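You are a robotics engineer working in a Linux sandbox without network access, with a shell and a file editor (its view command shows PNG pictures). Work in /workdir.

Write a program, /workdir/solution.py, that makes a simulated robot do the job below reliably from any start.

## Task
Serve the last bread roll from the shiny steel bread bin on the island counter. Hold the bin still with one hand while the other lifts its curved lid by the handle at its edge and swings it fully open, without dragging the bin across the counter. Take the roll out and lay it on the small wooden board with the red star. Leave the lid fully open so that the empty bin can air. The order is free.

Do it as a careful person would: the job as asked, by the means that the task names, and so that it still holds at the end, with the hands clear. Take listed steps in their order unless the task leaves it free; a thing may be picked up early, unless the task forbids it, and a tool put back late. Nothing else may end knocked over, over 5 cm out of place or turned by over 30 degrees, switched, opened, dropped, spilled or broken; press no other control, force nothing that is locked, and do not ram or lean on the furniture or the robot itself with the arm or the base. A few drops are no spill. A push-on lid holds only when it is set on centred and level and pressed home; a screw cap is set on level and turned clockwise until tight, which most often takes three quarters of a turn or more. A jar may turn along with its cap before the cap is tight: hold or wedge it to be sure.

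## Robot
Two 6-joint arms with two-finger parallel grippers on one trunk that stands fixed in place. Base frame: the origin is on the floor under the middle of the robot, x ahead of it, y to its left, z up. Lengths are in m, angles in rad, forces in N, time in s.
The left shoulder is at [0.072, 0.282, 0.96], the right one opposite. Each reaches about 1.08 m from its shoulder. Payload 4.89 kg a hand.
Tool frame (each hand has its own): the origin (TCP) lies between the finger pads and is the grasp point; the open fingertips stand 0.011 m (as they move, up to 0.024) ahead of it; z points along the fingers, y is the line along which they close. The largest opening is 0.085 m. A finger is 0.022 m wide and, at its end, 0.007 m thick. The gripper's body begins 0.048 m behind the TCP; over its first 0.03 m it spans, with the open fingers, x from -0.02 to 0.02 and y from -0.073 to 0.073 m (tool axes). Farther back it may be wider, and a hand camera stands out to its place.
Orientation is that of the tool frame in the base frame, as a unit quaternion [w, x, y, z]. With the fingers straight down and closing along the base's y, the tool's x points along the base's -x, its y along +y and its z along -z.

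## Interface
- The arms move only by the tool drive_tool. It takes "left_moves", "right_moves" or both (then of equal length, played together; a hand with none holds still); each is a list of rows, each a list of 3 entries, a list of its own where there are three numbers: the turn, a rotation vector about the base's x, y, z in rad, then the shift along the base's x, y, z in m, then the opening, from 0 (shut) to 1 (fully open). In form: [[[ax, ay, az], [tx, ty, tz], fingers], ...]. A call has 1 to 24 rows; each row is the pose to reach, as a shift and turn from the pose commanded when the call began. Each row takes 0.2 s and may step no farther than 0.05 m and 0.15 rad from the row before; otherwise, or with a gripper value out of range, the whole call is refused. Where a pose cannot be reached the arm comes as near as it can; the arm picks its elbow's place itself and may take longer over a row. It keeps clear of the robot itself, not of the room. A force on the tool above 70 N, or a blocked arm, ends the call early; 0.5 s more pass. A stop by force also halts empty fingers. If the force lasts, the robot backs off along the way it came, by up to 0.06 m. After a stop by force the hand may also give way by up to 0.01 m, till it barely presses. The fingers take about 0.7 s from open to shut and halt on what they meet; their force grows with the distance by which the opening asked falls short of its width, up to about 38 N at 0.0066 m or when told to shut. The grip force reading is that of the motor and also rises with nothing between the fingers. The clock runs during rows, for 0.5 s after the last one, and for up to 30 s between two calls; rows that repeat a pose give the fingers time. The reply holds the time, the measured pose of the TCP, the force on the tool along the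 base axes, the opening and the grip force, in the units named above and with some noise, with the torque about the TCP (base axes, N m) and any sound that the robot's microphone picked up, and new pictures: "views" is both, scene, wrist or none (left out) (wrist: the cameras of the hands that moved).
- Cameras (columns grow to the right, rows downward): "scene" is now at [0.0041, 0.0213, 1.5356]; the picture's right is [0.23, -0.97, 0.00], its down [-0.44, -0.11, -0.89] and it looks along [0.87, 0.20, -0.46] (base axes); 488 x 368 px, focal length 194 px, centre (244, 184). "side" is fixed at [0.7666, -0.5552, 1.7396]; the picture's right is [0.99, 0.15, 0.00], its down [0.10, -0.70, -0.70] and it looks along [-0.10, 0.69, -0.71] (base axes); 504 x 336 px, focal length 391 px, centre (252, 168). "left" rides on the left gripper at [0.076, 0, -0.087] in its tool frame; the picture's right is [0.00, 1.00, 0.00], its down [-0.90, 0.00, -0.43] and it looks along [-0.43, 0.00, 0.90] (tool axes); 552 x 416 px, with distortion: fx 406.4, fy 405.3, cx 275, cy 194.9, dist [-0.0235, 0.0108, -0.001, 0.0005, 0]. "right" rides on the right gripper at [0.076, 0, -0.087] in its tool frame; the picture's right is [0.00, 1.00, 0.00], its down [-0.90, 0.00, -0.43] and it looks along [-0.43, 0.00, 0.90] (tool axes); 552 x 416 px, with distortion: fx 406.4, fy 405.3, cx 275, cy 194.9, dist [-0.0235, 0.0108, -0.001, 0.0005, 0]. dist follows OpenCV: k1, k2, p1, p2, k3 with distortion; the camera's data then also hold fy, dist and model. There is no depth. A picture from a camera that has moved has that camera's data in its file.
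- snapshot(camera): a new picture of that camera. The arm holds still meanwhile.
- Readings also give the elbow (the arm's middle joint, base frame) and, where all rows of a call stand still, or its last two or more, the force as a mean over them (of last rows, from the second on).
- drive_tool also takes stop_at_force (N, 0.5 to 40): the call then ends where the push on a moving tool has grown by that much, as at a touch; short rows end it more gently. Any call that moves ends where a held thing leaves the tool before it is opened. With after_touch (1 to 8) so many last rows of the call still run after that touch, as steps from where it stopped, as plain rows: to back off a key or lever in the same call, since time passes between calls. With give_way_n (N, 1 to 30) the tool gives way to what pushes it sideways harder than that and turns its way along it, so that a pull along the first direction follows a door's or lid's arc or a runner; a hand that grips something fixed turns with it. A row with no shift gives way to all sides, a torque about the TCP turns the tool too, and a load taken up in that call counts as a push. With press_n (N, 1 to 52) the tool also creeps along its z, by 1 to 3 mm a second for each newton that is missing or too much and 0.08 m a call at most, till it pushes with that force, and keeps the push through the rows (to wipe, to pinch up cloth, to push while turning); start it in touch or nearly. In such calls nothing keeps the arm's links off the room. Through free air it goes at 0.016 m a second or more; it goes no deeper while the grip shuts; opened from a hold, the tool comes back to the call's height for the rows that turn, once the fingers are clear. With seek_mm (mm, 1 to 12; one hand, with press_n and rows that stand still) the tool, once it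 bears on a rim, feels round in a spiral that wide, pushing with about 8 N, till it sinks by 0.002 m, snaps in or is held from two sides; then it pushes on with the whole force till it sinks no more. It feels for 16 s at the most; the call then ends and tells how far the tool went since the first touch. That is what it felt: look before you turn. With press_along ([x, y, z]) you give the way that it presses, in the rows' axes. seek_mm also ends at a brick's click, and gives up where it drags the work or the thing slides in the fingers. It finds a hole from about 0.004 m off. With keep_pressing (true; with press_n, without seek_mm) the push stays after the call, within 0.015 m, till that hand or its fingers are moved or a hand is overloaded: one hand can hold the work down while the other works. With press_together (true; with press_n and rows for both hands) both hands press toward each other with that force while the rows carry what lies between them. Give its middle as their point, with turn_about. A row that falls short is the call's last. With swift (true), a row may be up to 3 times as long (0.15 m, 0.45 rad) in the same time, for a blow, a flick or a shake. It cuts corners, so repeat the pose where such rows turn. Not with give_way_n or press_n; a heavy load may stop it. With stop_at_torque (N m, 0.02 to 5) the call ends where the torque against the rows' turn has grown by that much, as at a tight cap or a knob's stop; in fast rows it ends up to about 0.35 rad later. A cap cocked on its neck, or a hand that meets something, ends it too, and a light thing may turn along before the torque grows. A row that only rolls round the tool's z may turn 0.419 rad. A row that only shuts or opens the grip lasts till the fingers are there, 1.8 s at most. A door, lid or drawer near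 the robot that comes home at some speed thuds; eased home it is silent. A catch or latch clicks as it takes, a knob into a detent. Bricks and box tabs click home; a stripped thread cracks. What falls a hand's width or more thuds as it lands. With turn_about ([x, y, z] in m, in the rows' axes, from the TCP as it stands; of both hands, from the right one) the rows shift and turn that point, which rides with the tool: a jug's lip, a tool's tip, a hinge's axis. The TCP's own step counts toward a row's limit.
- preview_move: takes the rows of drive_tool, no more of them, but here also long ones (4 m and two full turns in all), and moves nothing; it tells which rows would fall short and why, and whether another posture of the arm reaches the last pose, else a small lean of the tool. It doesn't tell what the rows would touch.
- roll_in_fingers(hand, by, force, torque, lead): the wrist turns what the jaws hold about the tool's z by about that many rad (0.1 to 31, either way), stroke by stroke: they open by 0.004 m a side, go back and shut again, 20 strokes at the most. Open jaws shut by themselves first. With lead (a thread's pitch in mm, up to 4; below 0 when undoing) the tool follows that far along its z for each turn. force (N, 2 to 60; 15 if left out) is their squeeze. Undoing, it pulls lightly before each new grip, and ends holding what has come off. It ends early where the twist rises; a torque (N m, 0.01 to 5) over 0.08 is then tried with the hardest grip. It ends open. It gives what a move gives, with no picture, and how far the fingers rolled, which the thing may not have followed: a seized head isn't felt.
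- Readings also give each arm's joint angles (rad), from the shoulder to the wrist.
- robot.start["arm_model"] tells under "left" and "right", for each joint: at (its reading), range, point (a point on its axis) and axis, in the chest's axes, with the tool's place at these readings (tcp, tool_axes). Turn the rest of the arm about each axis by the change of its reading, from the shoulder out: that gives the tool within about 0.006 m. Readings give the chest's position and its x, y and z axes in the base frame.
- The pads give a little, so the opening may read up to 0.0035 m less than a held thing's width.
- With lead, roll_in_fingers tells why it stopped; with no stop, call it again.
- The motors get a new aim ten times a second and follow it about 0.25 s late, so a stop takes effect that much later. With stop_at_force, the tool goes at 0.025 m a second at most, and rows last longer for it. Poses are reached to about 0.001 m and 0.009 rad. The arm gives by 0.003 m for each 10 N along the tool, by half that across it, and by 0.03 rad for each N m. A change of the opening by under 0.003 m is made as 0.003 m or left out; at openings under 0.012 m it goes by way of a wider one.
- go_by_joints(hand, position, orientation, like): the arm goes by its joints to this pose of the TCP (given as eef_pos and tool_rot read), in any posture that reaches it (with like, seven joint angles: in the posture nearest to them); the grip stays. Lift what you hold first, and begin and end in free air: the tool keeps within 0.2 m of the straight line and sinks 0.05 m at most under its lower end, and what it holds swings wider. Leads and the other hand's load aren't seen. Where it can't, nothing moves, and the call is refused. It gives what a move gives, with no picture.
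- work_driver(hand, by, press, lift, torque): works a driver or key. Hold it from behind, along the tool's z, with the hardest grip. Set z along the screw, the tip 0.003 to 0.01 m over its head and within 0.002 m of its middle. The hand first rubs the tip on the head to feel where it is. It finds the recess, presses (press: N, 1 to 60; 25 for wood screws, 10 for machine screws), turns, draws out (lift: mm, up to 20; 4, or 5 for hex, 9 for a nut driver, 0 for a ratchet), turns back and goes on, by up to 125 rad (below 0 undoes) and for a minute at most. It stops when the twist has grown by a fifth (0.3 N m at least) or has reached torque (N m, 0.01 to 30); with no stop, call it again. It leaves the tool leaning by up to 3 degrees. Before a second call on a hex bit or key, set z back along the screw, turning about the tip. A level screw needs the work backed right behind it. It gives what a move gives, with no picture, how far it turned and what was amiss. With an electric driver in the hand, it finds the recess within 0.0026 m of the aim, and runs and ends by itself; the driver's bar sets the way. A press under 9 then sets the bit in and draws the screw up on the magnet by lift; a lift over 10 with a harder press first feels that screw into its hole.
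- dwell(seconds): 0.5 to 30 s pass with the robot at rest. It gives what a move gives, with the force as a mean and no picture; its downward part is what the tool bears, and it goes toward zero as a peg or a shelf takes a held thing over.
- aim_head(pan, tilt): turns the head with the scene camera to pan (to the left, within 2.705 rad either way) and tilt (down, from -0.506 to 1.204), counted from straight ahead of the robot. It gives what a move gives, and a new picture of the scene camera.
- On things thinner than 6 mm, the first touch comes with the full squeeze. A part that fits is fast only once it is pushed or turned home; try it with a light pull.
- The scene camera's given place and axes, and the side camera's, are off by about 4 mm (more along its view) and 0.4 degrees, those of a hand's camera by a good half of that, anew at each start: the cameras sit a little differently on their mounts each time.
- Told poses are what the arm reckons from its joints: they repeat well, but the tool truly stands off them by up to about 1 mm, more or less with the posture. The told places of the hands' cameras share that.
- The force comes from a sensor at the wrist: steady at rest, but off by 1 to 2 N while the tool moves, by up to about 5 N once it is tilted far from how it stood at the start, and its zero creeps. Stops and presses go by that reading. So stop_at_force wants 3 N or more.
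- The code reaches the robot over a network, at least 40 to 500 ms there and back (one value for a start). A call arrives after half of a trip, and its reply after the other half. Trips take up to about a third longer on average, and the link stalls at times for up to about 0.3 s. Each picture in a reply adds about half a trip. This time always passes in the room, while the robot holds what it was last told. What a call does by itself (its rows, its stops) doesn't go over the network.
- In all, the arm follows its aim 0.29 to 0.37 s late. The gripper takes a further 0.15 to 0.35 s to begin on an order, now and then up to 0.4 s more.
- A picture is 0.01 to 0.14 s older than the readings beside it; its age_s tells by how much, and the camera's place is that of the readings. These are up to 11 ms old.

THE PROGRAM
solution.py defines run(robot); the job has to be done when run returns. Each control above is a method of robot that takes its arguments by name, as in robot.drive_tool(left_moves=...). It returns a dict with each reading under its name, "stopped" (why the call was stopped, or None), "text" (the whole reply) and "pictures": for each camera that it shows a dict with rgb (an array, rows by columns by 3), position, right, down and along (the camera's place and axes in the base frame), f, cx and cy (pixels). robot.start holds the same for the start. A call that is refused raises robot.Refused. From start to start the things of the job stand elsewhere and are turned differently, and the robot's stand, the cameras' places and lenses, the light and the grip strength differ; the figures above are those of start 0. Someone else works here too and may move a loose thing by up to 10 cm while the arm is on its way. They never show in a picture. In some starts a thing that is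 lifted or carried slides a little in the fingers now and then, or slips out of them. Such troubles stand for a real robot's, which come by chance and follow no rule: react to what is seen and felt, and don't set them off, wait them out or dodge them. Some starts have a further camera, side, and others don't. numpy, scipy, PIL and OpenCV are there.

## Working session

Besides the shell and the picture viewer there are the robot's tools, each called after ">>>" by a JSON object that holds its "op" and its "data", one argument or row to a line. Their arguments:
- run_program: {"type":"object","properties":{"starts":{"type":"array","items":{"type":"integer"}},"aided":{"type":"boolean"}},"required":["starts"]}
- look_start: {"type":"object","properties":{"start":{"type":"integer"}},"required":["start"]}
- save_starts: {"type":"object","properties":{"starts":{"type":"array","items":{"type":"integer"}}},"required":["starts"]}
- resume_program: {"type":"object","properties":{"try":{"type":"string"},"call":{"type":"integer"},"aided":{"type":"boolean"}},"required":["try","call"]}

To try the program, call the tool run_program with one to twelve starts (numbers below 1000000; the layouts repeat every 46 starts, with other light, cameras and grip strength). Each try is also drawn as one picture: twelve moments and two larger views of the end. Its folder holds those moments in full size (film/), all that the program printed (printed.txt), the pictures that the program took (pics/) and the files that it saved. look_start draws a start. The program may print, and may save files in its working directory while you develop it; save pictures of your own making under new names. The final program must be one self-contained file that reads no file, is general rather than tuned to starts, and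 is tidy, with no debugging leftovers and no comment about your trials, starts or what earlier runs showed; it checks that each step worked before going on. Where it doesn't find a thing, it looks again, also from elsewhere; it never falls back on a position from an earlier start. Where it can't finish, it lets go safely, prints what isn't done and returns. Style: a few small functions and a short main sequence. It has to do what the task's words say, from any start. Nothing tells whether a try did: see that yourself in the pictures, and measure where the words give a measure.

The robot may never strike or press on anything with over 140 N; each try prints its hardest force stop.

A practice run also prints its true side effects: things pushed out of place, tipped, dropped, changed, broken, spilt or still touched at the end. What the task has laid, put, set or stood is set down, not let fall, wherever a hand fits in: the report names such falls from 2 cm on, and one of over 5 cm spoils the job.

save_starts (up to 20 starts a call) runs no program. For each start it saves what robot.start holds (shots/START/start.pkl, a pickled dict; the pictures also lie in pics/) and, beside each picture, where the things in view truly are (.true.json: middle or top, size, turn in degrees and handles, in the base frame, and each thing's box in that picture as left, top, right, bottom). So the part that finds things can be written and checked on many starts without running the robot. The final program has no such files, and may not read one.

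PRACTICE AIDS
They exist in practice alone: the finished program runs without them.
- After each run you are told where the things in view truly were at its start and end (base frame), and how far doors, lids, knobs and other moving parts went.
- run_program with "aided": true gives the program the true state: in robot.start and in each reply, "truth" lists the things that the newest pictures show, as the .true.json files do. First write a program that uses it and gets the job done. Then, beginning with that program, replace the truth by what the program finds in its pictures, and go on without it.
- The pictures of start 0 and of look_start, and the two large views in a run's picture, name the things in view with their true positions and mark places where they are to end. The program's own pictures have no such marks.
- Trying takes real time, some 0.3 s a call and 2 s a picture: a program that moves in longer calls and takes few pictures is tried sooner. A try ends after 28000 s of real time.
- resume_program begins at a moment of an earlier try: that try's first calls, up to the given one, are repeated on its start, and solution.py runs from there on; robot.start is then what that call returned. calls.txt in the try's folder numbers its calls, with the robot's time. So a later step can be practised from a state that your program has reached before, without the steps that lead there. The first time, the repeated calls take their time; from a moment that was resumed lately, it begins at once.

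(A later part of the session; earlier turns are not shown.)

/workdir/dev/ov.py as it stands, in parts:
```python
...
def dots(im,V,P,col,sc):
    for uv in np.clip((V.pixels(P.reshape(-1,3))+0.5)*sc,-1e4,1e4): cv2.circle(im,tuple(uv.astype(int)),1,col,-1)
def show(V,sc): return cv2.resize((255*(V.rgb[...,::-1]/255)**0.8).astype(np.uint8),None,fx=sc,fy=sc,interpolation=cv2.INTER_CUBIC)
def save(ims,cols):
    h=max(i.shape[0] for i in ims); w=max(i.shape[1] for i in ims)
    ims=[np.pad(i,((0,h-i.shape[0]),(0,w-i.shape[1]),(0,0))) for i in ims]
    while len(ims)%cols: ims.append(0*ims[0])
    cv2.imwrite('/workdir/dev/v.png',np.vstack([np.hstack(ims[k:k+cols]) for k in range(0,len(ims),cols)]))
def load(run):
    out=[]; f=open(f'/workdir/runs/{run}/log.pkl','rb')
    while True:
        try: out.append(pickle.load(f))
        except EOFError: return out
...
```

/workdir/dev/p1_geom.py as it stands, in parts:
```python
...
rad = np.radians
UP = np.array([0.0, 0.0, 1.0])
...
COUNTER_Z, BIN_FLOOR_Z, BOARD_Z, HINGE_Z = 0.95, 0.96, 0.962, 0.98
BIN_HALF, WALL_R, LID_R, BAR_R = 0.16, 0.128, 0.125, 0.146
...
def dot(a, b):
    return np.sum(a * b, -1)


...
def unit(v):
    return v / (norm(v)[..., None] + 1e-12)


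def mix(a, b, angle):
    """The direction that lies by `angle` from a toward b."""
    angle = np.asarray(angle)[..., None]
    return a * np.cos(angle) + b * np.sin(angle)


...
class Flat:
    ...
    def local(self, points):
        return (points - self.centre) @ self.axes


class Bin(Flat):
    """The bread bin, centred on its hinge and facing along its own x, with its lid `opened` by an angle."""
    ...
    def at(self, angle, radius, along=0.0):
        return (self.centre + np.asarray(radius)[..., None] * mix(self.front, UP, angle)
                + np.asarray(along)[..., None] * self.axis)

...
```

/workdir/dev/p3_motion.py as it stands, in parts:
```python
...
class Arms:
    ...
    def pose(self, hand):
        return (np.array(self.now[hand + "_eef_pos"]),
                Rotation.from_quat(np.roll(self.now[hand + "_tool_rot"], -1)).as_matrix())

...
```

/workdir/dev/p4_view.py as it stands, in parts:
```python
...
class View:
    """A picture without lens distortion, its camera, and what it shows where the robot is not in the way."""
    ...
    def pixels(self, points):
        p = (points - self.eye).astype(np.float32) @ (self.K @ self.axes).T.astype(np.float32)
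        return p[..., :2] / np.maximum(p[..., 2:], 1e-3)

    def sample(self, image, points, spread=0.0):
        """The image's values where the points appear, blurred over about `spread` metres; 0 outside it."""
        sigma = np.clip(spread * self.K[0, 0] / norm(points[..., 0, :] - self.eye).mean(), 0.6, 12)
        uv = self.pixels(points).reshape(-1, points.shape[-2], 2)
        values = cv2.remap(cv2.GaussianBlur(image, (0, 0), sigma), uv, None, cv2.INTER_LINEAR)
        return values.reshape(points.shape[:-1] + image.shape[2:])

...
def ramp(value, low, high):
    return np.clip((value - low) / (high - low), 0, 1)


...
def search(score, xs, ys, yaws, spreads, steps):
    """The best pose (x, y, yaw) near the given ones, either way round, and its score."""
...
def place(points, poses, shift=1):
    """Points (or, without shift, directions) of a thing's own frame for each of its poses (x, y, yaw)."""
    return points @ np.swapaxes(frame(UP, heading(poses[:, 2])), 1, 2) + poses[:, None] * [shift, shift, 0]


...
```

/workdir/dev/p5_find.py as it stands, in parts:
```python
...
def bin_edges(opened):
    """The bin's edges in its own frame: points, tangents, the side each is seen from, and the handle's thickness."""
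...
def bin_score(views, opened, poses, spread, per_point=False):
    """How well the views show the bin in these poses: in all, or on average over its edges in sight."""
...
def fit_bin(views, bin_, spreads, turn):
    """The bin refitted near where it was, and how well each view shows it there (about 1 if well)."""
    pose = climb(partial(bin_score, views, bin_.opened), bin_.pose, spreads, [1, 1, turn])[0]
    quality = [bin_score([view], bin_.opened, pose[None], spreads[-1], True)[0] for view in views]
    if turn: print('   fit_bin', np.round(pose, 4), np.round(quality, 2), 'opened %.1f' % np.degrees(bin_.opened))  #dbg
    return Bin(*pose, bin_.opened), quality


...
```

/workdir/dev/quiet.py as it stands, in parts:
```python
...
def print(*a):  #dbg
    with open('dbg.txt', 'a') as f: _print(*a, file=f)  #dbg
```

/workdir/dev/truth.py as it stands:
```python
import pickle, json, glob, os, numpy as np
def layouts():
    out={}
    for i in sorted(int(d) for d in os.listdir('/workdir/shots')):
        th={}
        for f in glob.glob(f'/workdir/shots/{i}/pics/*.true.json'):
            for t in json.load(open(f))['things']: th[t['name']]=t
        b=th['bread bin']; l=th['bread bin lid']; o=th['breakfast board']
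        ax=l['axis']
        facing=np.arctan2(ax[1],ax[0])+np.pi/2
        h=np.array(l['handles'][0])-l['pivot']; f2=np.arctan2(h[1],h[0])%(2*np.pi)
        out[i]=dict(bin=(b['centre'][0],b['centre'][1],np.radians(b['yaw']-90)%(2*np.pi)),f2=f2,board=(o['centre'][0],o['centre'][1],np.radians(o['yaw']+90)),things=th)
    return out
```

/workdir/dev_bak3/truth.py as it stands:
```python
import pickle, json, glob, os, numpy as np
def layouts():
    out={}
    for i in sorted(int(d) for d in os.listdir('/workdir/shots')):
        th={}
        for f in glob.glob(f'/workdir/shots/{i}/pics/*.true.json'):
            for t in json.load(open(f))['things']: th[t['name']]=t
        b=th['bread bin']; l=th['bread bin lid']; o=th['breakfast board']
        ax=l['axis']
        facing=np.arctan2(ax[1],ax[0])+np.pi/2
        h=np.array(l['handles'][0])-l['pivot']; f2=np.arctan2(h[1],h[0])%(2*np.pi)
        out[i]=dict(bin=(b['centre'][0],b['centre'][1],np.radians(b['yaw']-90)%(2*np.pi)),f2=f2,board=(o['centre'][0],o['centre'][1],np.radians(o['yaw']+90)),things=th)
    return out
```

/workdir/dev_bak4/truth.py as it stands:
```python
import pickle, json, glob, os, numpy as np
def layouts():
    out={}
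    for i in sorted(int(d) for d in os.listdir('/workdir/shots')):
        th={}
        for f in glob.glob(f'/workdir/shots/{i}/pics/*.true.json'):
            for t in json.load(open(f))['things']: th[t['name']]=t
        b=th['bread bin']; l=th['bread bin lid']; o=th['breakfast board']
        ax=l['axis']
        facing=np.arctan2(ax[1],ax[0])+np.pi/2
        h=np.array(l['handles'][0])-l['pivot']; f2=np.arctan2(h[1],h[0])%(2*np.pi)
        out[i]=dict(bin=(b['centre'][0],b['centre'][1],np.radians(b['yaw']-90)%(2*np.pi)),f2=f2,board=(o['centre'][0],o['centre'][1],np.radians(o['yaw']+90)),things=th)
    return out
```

View /workdir/runs/046_start2342/film.png

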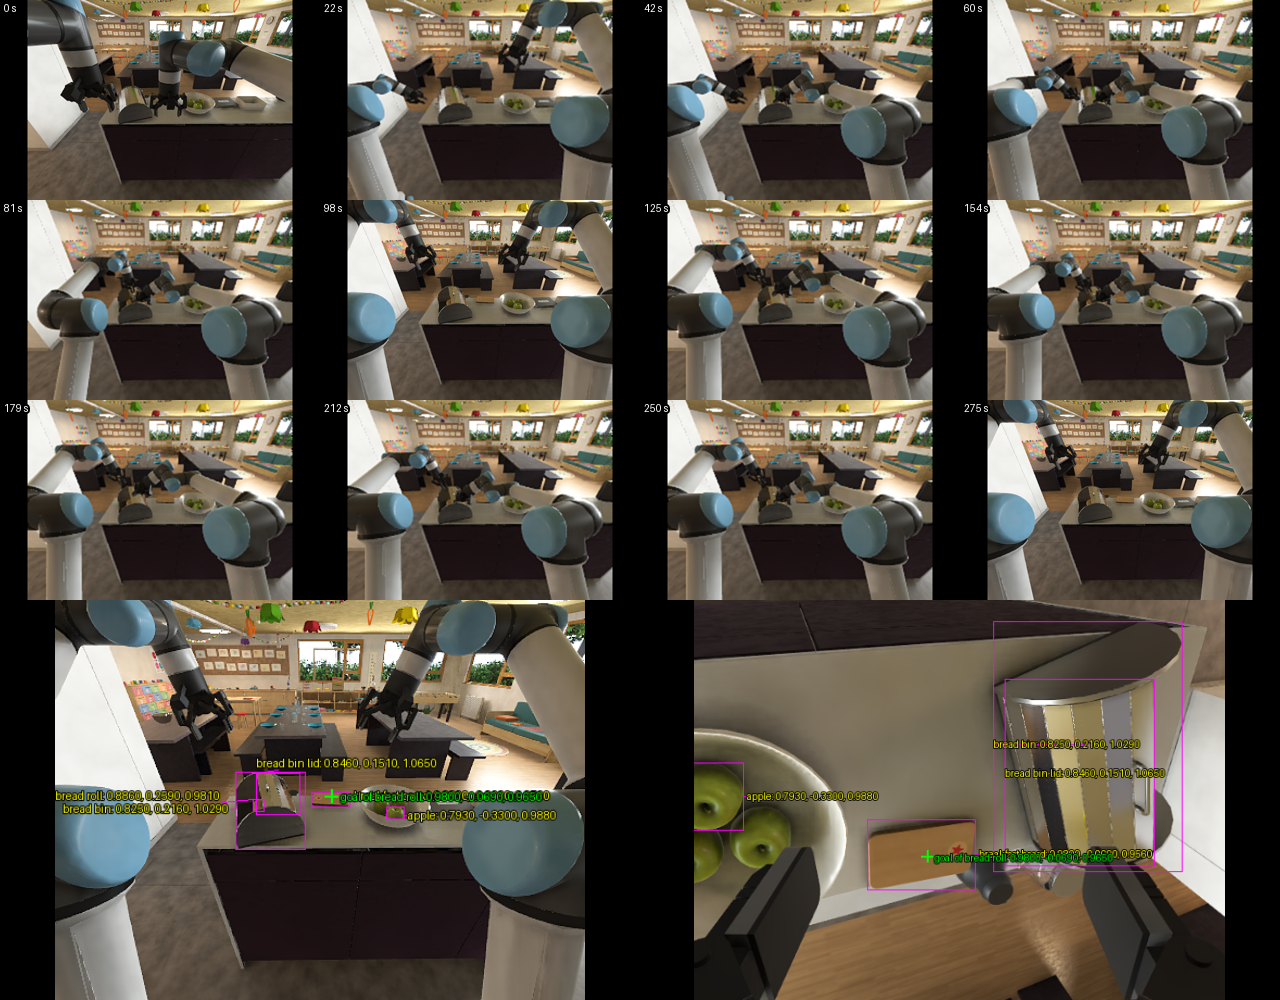

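```bash
cd /workdir/dev && cat > l1.py <<'EOF'
import json, sys, p5_find, p4_view
from ov import *
p5_find.print=p4_view.print=lambda *a:None
np.set_printoptions(precision=0,suppress=True,linewidth=200)
def pic(run,n):
    d=json.load(open(f'/workdir/runs/{run}/pics/{n}.json')); d['rgb']=cv2.imread(f'/workdir/runs/{run}/pics/{n}.png')[...,::-1].copy(); return d
if __name__=='__main__':
    run='046_start2342'; vs=[View(pic(run,n)) for n in ('056_left','057_right')]; b=Bin(0.8242,0.2153,1.8782)
    angles=rad(np.arange(0,86))
    for v in vs:
        print('edges',np.array([bin_score([v],a,b.pose[None],0.0015)[0] for a in angles])[60:])
        points=b.at(angles[:,None],LID_R,np.linspace(-0.11,0.11,9)); facing=dot(unit(v.eye-points),mix(b.front,UP,angles)[:,None])>0.25
        dark=v.free*(0.5-ramp(v.tone[...,1],np.log(60),np.log(100)))
        print('dark ',(3*np.cumsum((v.sample(dark,points)*facing).mean(-1)))[60:])
    ims=[]
    for a in (82,68):
      for v in vs:
        im=show(v,2); P,T,F,r=bin_edges(rad(a)); P=place(P,b.pose[None])[0]; F=place(F,b.pose[None],0)[0]
        dots(im,v,P[dot(F,unit(v.eye-P))>0.1],(0,0,255),2)
        c=(v.pixels(b.centre+0.06*UP)*2).astype(int); ims.append(np.pad(im,((400,400),(400,400),(0,0)))[c[1]+400-330:c[1]+400+330,c[0]+400-330:c[0]+400+330])
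    save(ims,2)
EOF
python3 l1.py
```

```text
edges [28. 28. 31. 35. 51. 64. 55. 46. 49. 41. 35. 35. 36. 34. 34. 34. 33. 37. 39. 40. 50. 62. 56. 45. 41. 38.]
dark  [67. 68. 69. 70. 71. 72. 73. 75. 76. 78. 79. 81. 82. 84. 85. 87. 88. 90. 91. 93. 94. 95. 94. 93. 91. 90.]
edges [ 60.  59.  59.  60.  63.  64.  65.  72.  89. 109. 104.  83.  68.  64.  61.  60.  58.  56.  59.  64.  61.  65.  66.  76.  95. 111.]
dark  [  0.   0.   0.  -0.  -1.  -2.  -3.  -5.  -6.  -8.  -9. -11. -12. -14. -15. -17. -18. -20. -21. -22. -24. -25. -27. -28. -30. -31.]
```

View /workdir/dev/v.png

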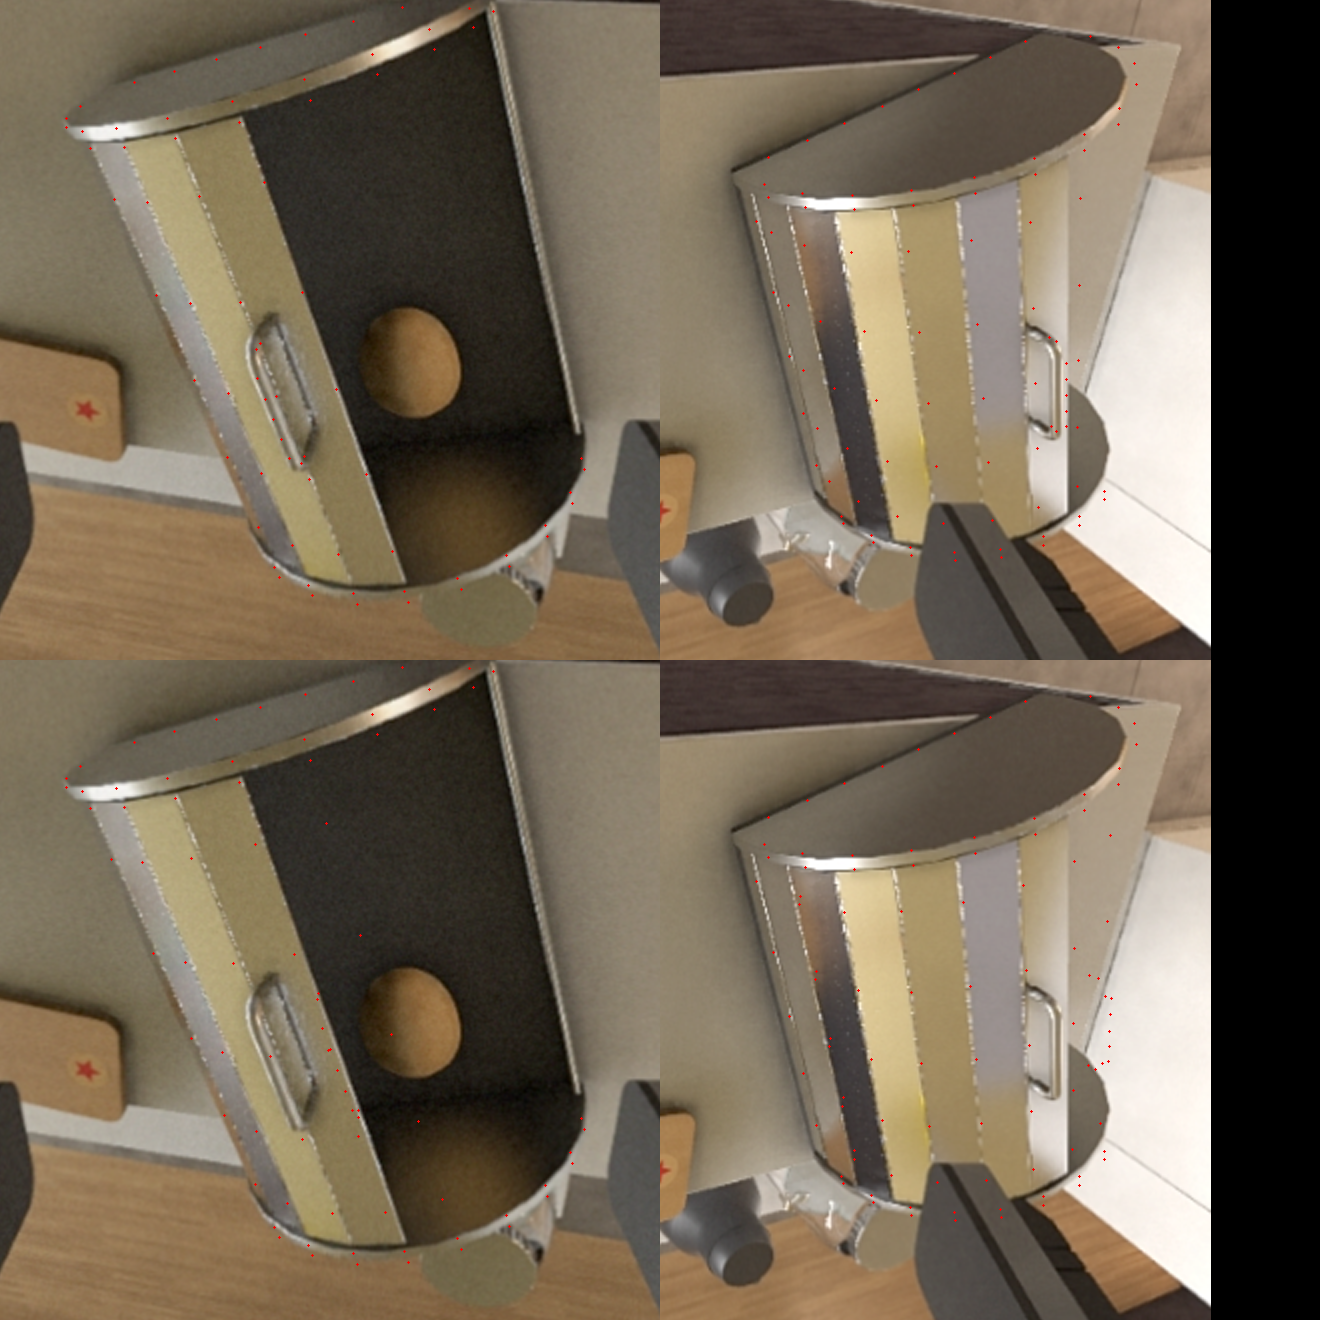

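```bash
cd /workdir/dev && sed -n '/^def find_bin/,/^def board_score/p' p5_find.py && cat > l2.py <<'EOF'
import glob, os, re
from l1 import *
from truth import layouts
LAY=layouts(); part=int(sys.argv[1]); angles=rad(np.arange(0,86)); out=[]
def curves(vs,b):
    edges=np.array([bin_score(vs,a,b.pose[None],0.0015)[0] for a in angles]); points=b.at(angles[:,None],LID_R,np.linspace(-0.11,0.11,9)); old=new=0
    for v in vs:
        sight=unit(v.eye-points); facing=dot(sight,mix(b.front,UP,angles)[:,None])>0.25
        inside=b.local(points-sight*((points[...,2]-HINGE_Z)/sight[...,2])[...,None])[...,0]<LID_R
        d=v.sample(v.free*(0.5-ramp(v.tone[...,1],np.log(60),np.log(100))),points)
        old=old+3*np.cumsum((d*facing).mean(-1)); new=new+3*np.cumsum((d*facing*inside).mean(-1))
    return edges,old,new
runs=[os.path.basename(os.path.dirname(f)) for f in sorted(glob.glob('../runs/*/log.pkl'))]
runs=[r for r in runs if r[:3]!='020'][part::2]
for run in runs:
    i=int(re.search(r'start(\d+)',run).group(1))%46; L=load(run); b=Bin(*LAY[i]['bin'])
    sv=[k for k,e in enumerate(L) if e['tag']=='survey' and e['cam']=='left' and L[k+1]['cam']=='right']
    if len(sv)<3: continue
    for k,true in ((sv[0],0),(sv[-1],82)):
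        try: vs=[vw(L[k]),vw(L[k+1])]
        except KeyError: continue
        bb=fit_bin(vs,Bin(*b.pose,rad(true)),(0.003,0.002),6)[0]
        out.append((run,true,*curves(vs,bb)))
for d in sorted(glob.glob('../runs/04[3-6]_*'))[part::2]:
    run=os.path.basename(d); i=int(re.search(r'start(\d+)',run).group(1))%46; b=Bin(*LAY[i]['bin'])
    l=sorted(glob.glob(d+'/pics/*_left.png')); r=sorted(glob.glob(d+'/pics/*_right.png'))
    for k,true in ((1,0),(-1,82)):
        vs=[View(pic(run,os.path.basename(f[k])[:-4])) for f in (l,r)]
        bb=fit_bin(vs,Bin(*b.pose,rad(true)),(0.003,0.002),6)[0]
        out.append((run,true,*curves(vs,bb)))
pickle.dump(out,open(f'lid{part}.pkl','wb'))
EOF
export OMP_NUM_THREADS=1 OPENBLAS_NUM_THREADS=1; (timeout 560 python3 l2.py 0 & timeout 560 python3 l2.py 1; wait)
cat > l3.py <<'EOF'
import pickle, numpy as np
o=pickle.load(open('lid0.pkl','rb'))+pickle.load(open('lid1.pkl','rb')); a=np.arange(86)
for true in (0,82):
    rows=[]
    for run,t,e,old,new in o:
        if t==true:
            near=abs(a-t)<4.5; rows.append((run,*[(h[near].max()-h[~near].max()) for h in (e+old,e+new)],(e+new)[~near].argmax()))
    v=np.array([r[1:3] for r in rows]); print(true,len(v),'old',np.percentile(v[:,0],[0,2,10,50]).round(),'new',np.percentile(v[:,1],[0,2,10,50]).round())
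    for r in sorted(rows,key=lambda r:min(r[1:3]))[:8]: print('   %s old %.0f new %.0f %d'%r)
EOF
python3 l3.py
```

```text
def find_bin(views, known):
    """The bin and how far its lid is open: where it was known to be, else wherever it shows best."""
    expected = known.opened if known else 0.0
    for bin_ in (known, None) if known else (None,):
        if not bin_:
            pose = search(partial(bin_score, views, expected), np.arange(0.65, 1.05, 0.015),
                          np.arange(-0.3, 0.55, 0.015), rad(np.arange(0, 180, 6)), (0.007, 0.005, 0.002), [1, 1, 6])[0]
            bin_ = Bin(*pose)
        opened = lid_angle(views[:2], bin_)
        if abs(opened - expected) < rad(4.5):
            opened = expected  # Being shut, or the hand on the handle, tells the angle more finely than the cameras.
        bin_, quality = fit_bin(views[:2], Bin(*bin_.pose, opened), (0.003, 0.002), 6)
        if max(quality) > 0.65:
            return bin_


def lid_angle(views, bin_):
    """How far the lid is open: its edges have to fit, and the dark inside has to show up to its rim."""
    angles = rad(np.arange(0, 86))
    heights = np.array([bin_score(views, angle, bin_.pose[None], 0.0015)[0] for angle in angles])
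    h0 = heights.copy()  #dbg
    points = bin_.at(angles[:, None], LID_R, np.linspace(-0.11, 0.11, 9))
    for view in views:
        facing = dot(unit(view.eye - points), mix(bin_.front, UP, angles)[:, None]) > 0.25
        dark = view.free * (0.5 - ramp(view.tone[..., 1], np.log(60), np.log(100)))
        heights += 3 * np.cumsum((view.sample(dark, points) * facing).mean(-1))
    far = np.abs(np.arange(86) - heights.argmax()) > 5  #dbg
    print('   lid', np.argmax(heights), 'margin %.0f' % (heights.max() - heights[far].max()), 'edges alone', np.argmax(h0))  #dbg
    return angles[heights.argmax()]


def board_score(views, poses, spread):Traceback (most recent call last):
Traceback (most recent call last):
  File "/workdir/dev/l2.py", line 17, in <module>
    sv=[k for k,e in enumerate(L) if e['tag']=='survey' and e['cam']=='left' and L[k+1]['cam']=='right']
                                     ~^^^^^^^
TypeError: list indices must be integers or slices, not str
  File "/workdir/dev/l2.py", line 17, in <module>
    sv=[k for k,e in enumerate(L) if e['tag']=='survey' and e['cam']=='left' and L[k+1]['cam']=='right']
                                     ~^^^^^^^
TypeError: list indices must be integers or slices, not str
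Traceback (most recent call last):
  File "/workdir/dev/l3.py", line 2, in <module>
    o=pickle.load(open('lid0.pkl','rb'))+pickle.load(open('lid1.pkl','rb')); a=np.arange(86)
                  ~~~~^^^^^^^^^^^^^^^^^
FileNotFoundError: [Errno 2] No such file or directory: 'lid0.pkl'
```

```bash
cd /workdir/dev && cat > l4.py <<'EOF'
import glob,re,os
from truth import layouts
from p1_geom import *
LAY=layouts(); rows=[]
for f in sorted(glob.glob('../runs/*/dbg.txt')):
    run=f.split('/')[2]
    if int(run[:3])<21: continue
    i=int(re.search(r'start(\d+)',f).group(1))%46; b=Bin(*LAY[i]['bin'])
    m=re.search(r'refit \[([^\]]*)\] \[([^\]]*)\]',open(f).read())
    if m:
        v=np.array(m.group(1).split(),float); e=1000*b.local(np.r_[v[:2],HINGE_Z]); rows.append((run,e[0],e[1],m.group(2)))
v=np.array([r[1:3] for r in rows]); print(len(v),'mean',v.mean(0).round(1),'sd',v.std(0).round(1))
for r in sorted(rows,key=lambda r:-np.hypot(*r[1:3]))[:8]: print('%s front %.1f along %.1f quality %s'%r)
EOF
python3 l4.py
```

```text
73 mean [0.6 0.7] sd [1.1 1.2]
046_start2339 front 2.7 along 5.7 quality 0.29 0.57 0.72 0.93
044_start2311 front 2.8 along 3.6 quality 0.99 0.52 0.8  1.06
044_start2306 front 2.7 along 0.8 quality 0.8  0.62 0.73 0.96
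044_start2303 front 2.5 along 1.2 quality 0.68 0.61 0.93 1.09
044_start2312 front -2.5 along 1.3 quality 1.05 0.65 0.97 0.81
043_start2345 front 2.5 along 1.1 quality 0.54 0.62 0.75 1.25
042_start38 front 2.4 along 1.2 quality 1.05 0.64 0.87 1.26
045_start2329 front 1.4 along 2.3 quality 0.89 0.55 1.   1.11
```

```bash
cd /workdir/dev && ls && cat mk.sh && cat p5_find.py
```

```text
a.txt
b.txt
base.py
build.sh
c1.py
c2.py
chk.sh
collect.py
collect2.py
data.py
ed.py
final_v1.py
hook.py
inject.py
jobs0.pkl
jobs1.pkl
kin.py
kinds.py
l1.py
l2.py
l3.py
l4.py
m1.py
m2.py
m3.py
m4.py
m5.py
m6.py
m7.py
m8.py
mk.sh
mont.py
o.txt
ov.py
p1_geom.py
p2_plan.py
p3_motion.py
p4_view.py
p5_find.py
p6_job.py
quiet.py
r1.py
r2.py
r3.py
r4.py
r5.py
r6.py
r7.py
r8.py
res0.pkl
res1.pkl
rolls.pkl
scene_a.png
showlog.py
side_a.png
side_b.png
sl.py
summ.py
sv.py
t3.py
t4.py
t5.py
t6.py
t7.py
truth.py
v.png
v1.py
v10.py
v11.py
v12.py
v13.py
v14.py
v15.py
v16.py
v17.py
v18.py
v19.py
v2.py
v20.py
v21.py
v22.py
v23.py
v3.py
v4.py
v5.py
v6.py
v7.py
v8.py
v9.py
v_a.png
vis.py
way.txt
x1.py
x2.py
#!/bin/bash
cd /workdir/dev && ./build.sh p1_geom.py quiet.py hook.py p2_plan.py p4_view.py p5_find.py p3_motion.py p6_job.py
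from p4_view import *  #dev


@lru_cache
def bin_edges(opened):
    """The bin's edges in its own frame: points, tangents, the side each is seen from, and the handle's thickness."""
    bin_, parts = Bin(0, 0, 0), []

    def add(ends, count, face, radius=0.0):
        points, tangents = strokes(ends, count)
        faces = np.tile(np.broadcast_to(face, (len(ends), 3)), (count, 1))
        parts.append((points, tangents, faces, np.full(len(points), radius)))

    lid, back = opened + rad(np.arange(0.2, 100, 16)), rad(np.arange(106.4, 170, 15.2))
    angles = np.r_[lid, back[back > lid[-1]]]
    radii = np.where(angles > lid[-1], 0.1175, LID_R)
    add(bin_.at(angles[:, None], radii[:, None], [-0.15, 0.15]), 5, mix(bin_.front, UP, angles))
    arc, bar = rad(np.arange(0, 180, 15)), BAR_SHUT + opened
    radial, outward = mix(bin_.front, UP, arc + rad(7.5)), mix(bin_.front, UP, bar) + 0.5 * UP
    for s in (1, -1):
        add([[(0.124 * s, -0.15, BIN_FLOOR_Z), (0.124 * s, 0.15, BIN_FLOOR_Z)]], 5, s * bin_.front)
        add([[(-0.12, 0.1605 * s, 0.961), (0.12, 0.1605 * s, 0.961)]], 8, s * bin_.axis)
        for along, face in ((0.151, radial), (0.1605, radial), (0.1605, s * bin_.axis)):
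            add(bin_.at(arc[:, None] + rad([0, 15]), WALL_R + 0.001, s * along), 1, face)
        add([bin_.at(bar, BAR_R, [-0.033, 0.033])], 5, outward, 0.0045 * s)
        add(bin_.at(bar, [0.128, 0.14], [[-0.038], [0.038]]), 2, outward, 0.0045 * s)
    return [np.concatenate(part) for part in zip(*parts)]


def bin_score(views, opened, poses, spread, per_point=False):
    """How well the views show the bin in these poses: in all, or on average over its edges in sight."""
    points, tangents, faces, radius = bin_edges(opened)
    points, tangents, faces = place(points, poses), place(tangents, poses, 0), place(faces, poses, 0)
    total, count = 0, 5
    for view in views:
        sight = unit(view.eye - points)
        outline, facing = points + radius[:, None] * unit(np.cross(sight, tangents)), dot(faces, sight) > 0.1
        total = total + dot(view.agreement(outline, tangents, spread), facing)
        if per_point:
            count = count + dot(view.sample(view.free, outline), facing)
    return total / count if per_point else total


def fit_bin(views, bin_, spreads, turn):
    """The bin refitted near where it was, and how well each view shows it there (about 1 if well)."""
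    pose = climb(partial(bin_score, views, bin_.opened), bin_.pose, spreads, [1, 1, turn])[0]
    quality = [bin_score([view], bin_.opened, pose[None], spreads[-1], True)[0] for view in views]
    if turn: print('   fit_bin', np.round(pose, 4), np.round(quality, 2), 'opened %.1f' % np.degrees(bin_.opened))  #dbg
    return Bin(*pose, bin_.opened), quality


def refit_bin(close, earlier, bin_):
    """The bin and its lid's angle from the close and the earlier views together; None if it has been moved since."""
    angles = np.unique(np.clip(bin_.opened + rad(np.arange(-3, 3.1, 0.5)), 0, LID_TRAVEL))
    fits = [fit_bin(close + earlier, Bin(*bin_.pose, angle), (0.002, 0.0015), 0) for angle in angles]
    bin_, quality = max(fits, key=lambda fit: sum(fit[1]) + 0.2 * (fit[0].opened == bin_.opened))
    print('   refit', np.round(bin_.pose, 4), np.round(quality, 2), 'opened %.1f' % np.degrees(bin_.opened))  #dbg
    return bin_ if np.mean(quality[:len(close)]) > 0.46 else None


def find_bin(views, known):
    """The bin and how far its lid is open: where it was known to be, else wherever it shows best."""
    expected = known.opened if known else 0.0
    for bin_ in (known, None) if known else (None,):
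        if not bin_:
            pose = search(partial(bin_score, views, expected), np.arange(0.65, 1.05, 0.015),
                          np.arange(-0.3, 0.55, 0.015), rad(np.arange(0, 180, 6)), (0.007, 0.005, 0.002), [1, 1, 6])[0]
            bin_ = Bin(*pose)
        opened = lid_angle(views[:2], bin_)
        if abs(opened - expected) < rad(4.5):
            opened = expected  # Being shut, or the hand on the handle, tells the angle more finely than the cameras.
        bin_, quality = fit_bin(views[:2], Bin(*bin_.pose, opened), (0.003, 0.002), 6)
        if max(quality) > 0.65:
            return bin_


def lid_angle(views, bin_):
    """How far the lid is open: its edges have to fit, and the dark inside has to show up to its rim."""
    angles = rad(np.arange(0, 86))
    heights = np.array([bin_score(views, angle, bin_.pose[None], 0.0015)[0] for angle in angles])
    h0 = heights.copy()  #dbg
    points = bin_.at(angles[:, None], LID_R, np.linspace(-0.11, 0.11, 9))
    for view in views:
        facing = dot(unit(view.eye - points), mix(bin_.front, UP, angles)[:, None]) > 0.25
        dark = view.free * (0.5 - ramp(view.tone[..., 1], np.log(60), np.log(100)))
        heights += 3 * np.cumsum((view.sample(dark, points) * facing).mean(-1))
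    far = np.abs(np.arange(86) - heights.argmax()) > 5  #dbg
    print('   lid', np.argmax(heights), 'margin %.0f' % (heights.max() - heights[far].max()), 'edges alone', np.argmax(h0))  #dbg
    return angles[heights.argmax()]


def board_score(views, poses, spread):
    """For each view up to 1 for wood that fills the board's outline and ends there, and up to 0.5 for the star."""
    u, v = grid(np.linspace(-1, 1, 7), np.linspace(-1, 1, 5))
    rim = np.maximum(np.abs(u), np.abs(v)) == 1
    spots = np.c_[u, v] * (BOARD_HALF - 0.007), np.c_[u, v][rim] * (BOARD_HALF + 0.01), [[STAR_AT, 0]]
    inside, outside, star = (place(np.c_[xy, np.full(len(xy), BOARD_Z)], poses) for xy in spots)
    total = 0
    for view in views:
        wood = view.free * ramp(view.warmth, 0.42, 0.6) * ramp(view.redness, 0.1, 0.2)
        filled = view.sample(wood, inside, spread).mean(-1) - 1.5 * view.sample(wood, outside, spread).mean(-1)
        red = view.sample(view.free * ramp(view.redness, 0.5, 0.7), star, spread + 0.002)[:, 0]
        total = total + np.maximum(filled, -0.2) + 0.5 * red
    return total


def find_board(views, known=None):
    """The board. A known one, which may be mostly hidden, is kept unless it shows clearly better elsewhere."""
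    score = partial(board_score, views)
    pose, height = search(score, np.arange(0.55, 1.1, 0.02), np.arange(-0.5, 0.6, 0.02), rad(np.arange(0, 180, 15)),
                          (0.01, 0.006, 0.003), [1, 1, 12])
    print('   board', np.round(pose, 4), '%.2f' % height, [round(float(board_score([v], pose[None], 0.003)[0]), 2) for v in views])  #dbg
    if known and (norm((pose - known.pose)[:2]) < 0.02 or score(known.pose[None], 0.003)[0] > height - 0.15):
        return known
    return Flat(*pose, BOARD_Z) if height > (0.4 if known else 0.9) else None


def find_bowl(views, bin_):
    """The fruit bowl, which the arms have to keep clear of, by its rim."""
    around = rad(np.arange(0, 360, 6))
    rim, tangents = BOWL_R * heading(around) + BOWL_Z * UP, heading(around + np.pi / 2)

    def score(poses, spread):
        shown = sum(view.agreement(rim + poses[:, None] * [1, 1, 0], tangents, spread).mean(-1) for view in views)
        return shown * (bin_.distance(poses * [1, 1, 0] + BOWL_Z * UP) > BOWL_R / 2)

    pose, height = search(score, np.arange(0.6, 1.05, 0.01), np.arange(-0.7, 0.7, 0.01), [0], (0.006, 0.004), [1, 1, 0])
    print('   bowl', np.round(pose, 4), '%.2f' % height)  #dbg
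    return Flat(*pose, BOWL_Z) if height > 0.5 else None


def bare_spots(views, counter):
    """A few places of plain counter with room around them, those first that both hands reach best."""
    spots = np.stack(grid(np.arange(0.55, 1.0, 0.02), np.arange(-0.3, 0.45, 0.02), [COUNTER_Z]), -1)
    disc = np.vstack([radius * heading(rad(np.arange(0, 360, 30))) for radius in (0.025, 0.05)])
    bare = np.zeros(len(spots), bool)
    for view in views:
        tones = view.sample(view.tone, spots[:, None] + disc, 0.002)
        seen = view.sample(view.free, spots[:, None] + disc).min(-1) > 0.5
        beside = view.sample(view.tone, counter.board.centre + 2.3 * disc[12:], 0.002)
        difference = np.median(tones, 1) - np.median(beside, 0)
        plain = np.ptp(tones, axis=1).max(-1) < 0.35
        bare |= seen & plain & (np.ptp(difference, axis=1) < 0.12) & (np.abs(difference[:, 1]) < 0.5)
    spots = spots[bare & (counter.distance(spots + 0.09 * UP) > 0.07) & ~counter.on_board(spots, -0.05)]
    spots = spots[np.argsort(np.maximum(*(norm(spots - shoulder(hand)) for hand in SIDE)))]
    apart = []
    for spot in spots:
        if all(norm(spot - other) > 0.05 for other in apart):
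            apart.append(spot)
    return np.reshape(apart[:8], (-1, 3))


def roll_score(views, counter, poses, spread):
    """How well the views show the outline of a roll in these poses, filled with the colour of crust."""
    centre = poses * [1, 1, 0]
    centre[:, 2] = counter.height(centre) + ROLL_RISE
    axes, around = np.swapaxes(frame(UP, heading(poses[:, 2])), 1, 2), rad(np.arange(0, 360, 12))
    total = 0
    for view in views:
        sight = (axes @ (view.eye - centre)[..., None])[..., 0] / ROLL_HALF
        across, near = frame(sight, [1.0, 0.01, 0.02])[:, None], 1 / dot(sight, sight)[:, None, None]
        ring = mix(across[..., 0], across[..., 1], around) * ROLL_HALF @ axes
        tangents = unit(mix(across[..., 1], -across[..., 0], around) * ROLL_HALF @ axes)
        middle = centre[:, None] + near * (view.eye - centre)[:, None]
        crust = view.free * ramp(view.warmth, 0.25, 0.4) * ramp(view.redness, 0.05, 0.12)
        filled = view.sample(crust, middle + 0.6 * ring[:, ::3], spread).mean(-1)
        outline = view.agreement(middle + np.sqrt(1 - near) * ring, tangents, spread)
        total = total + filled * np.minimum(outline, 1).mean(-1)
    return total


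def find_roll(views, counter, near=None, least=0.6):
    """The roll, anywhere on the counter or within a few centimetres of `near`."""
    xs, ys = np.arange(0.5, 1.15, 0.012), np.arange(-0.5, 0.65, 0.012)
    if near is not None:
        xs, ys = near[:2, None] + np.arange(-0.04, 0.041, 0.008)
    pose, height = search(partial(roll_score, views, counter), xs, ys, rad(np.arange(0, 180, 30)),
                          (0.005, 0.003, 0.0012), [1, 1, 40])
    print('   roll', np.round(pose, 4), '%.2f' % height, [round(float(roll_score([v], counter, pose[None], 0.0012)[0]), 2) for v in views])  #dbg
    return Flat(*pose, counter.height(pose * [1, 1, 0]) + ROLL_RISE) if height > least else None
```

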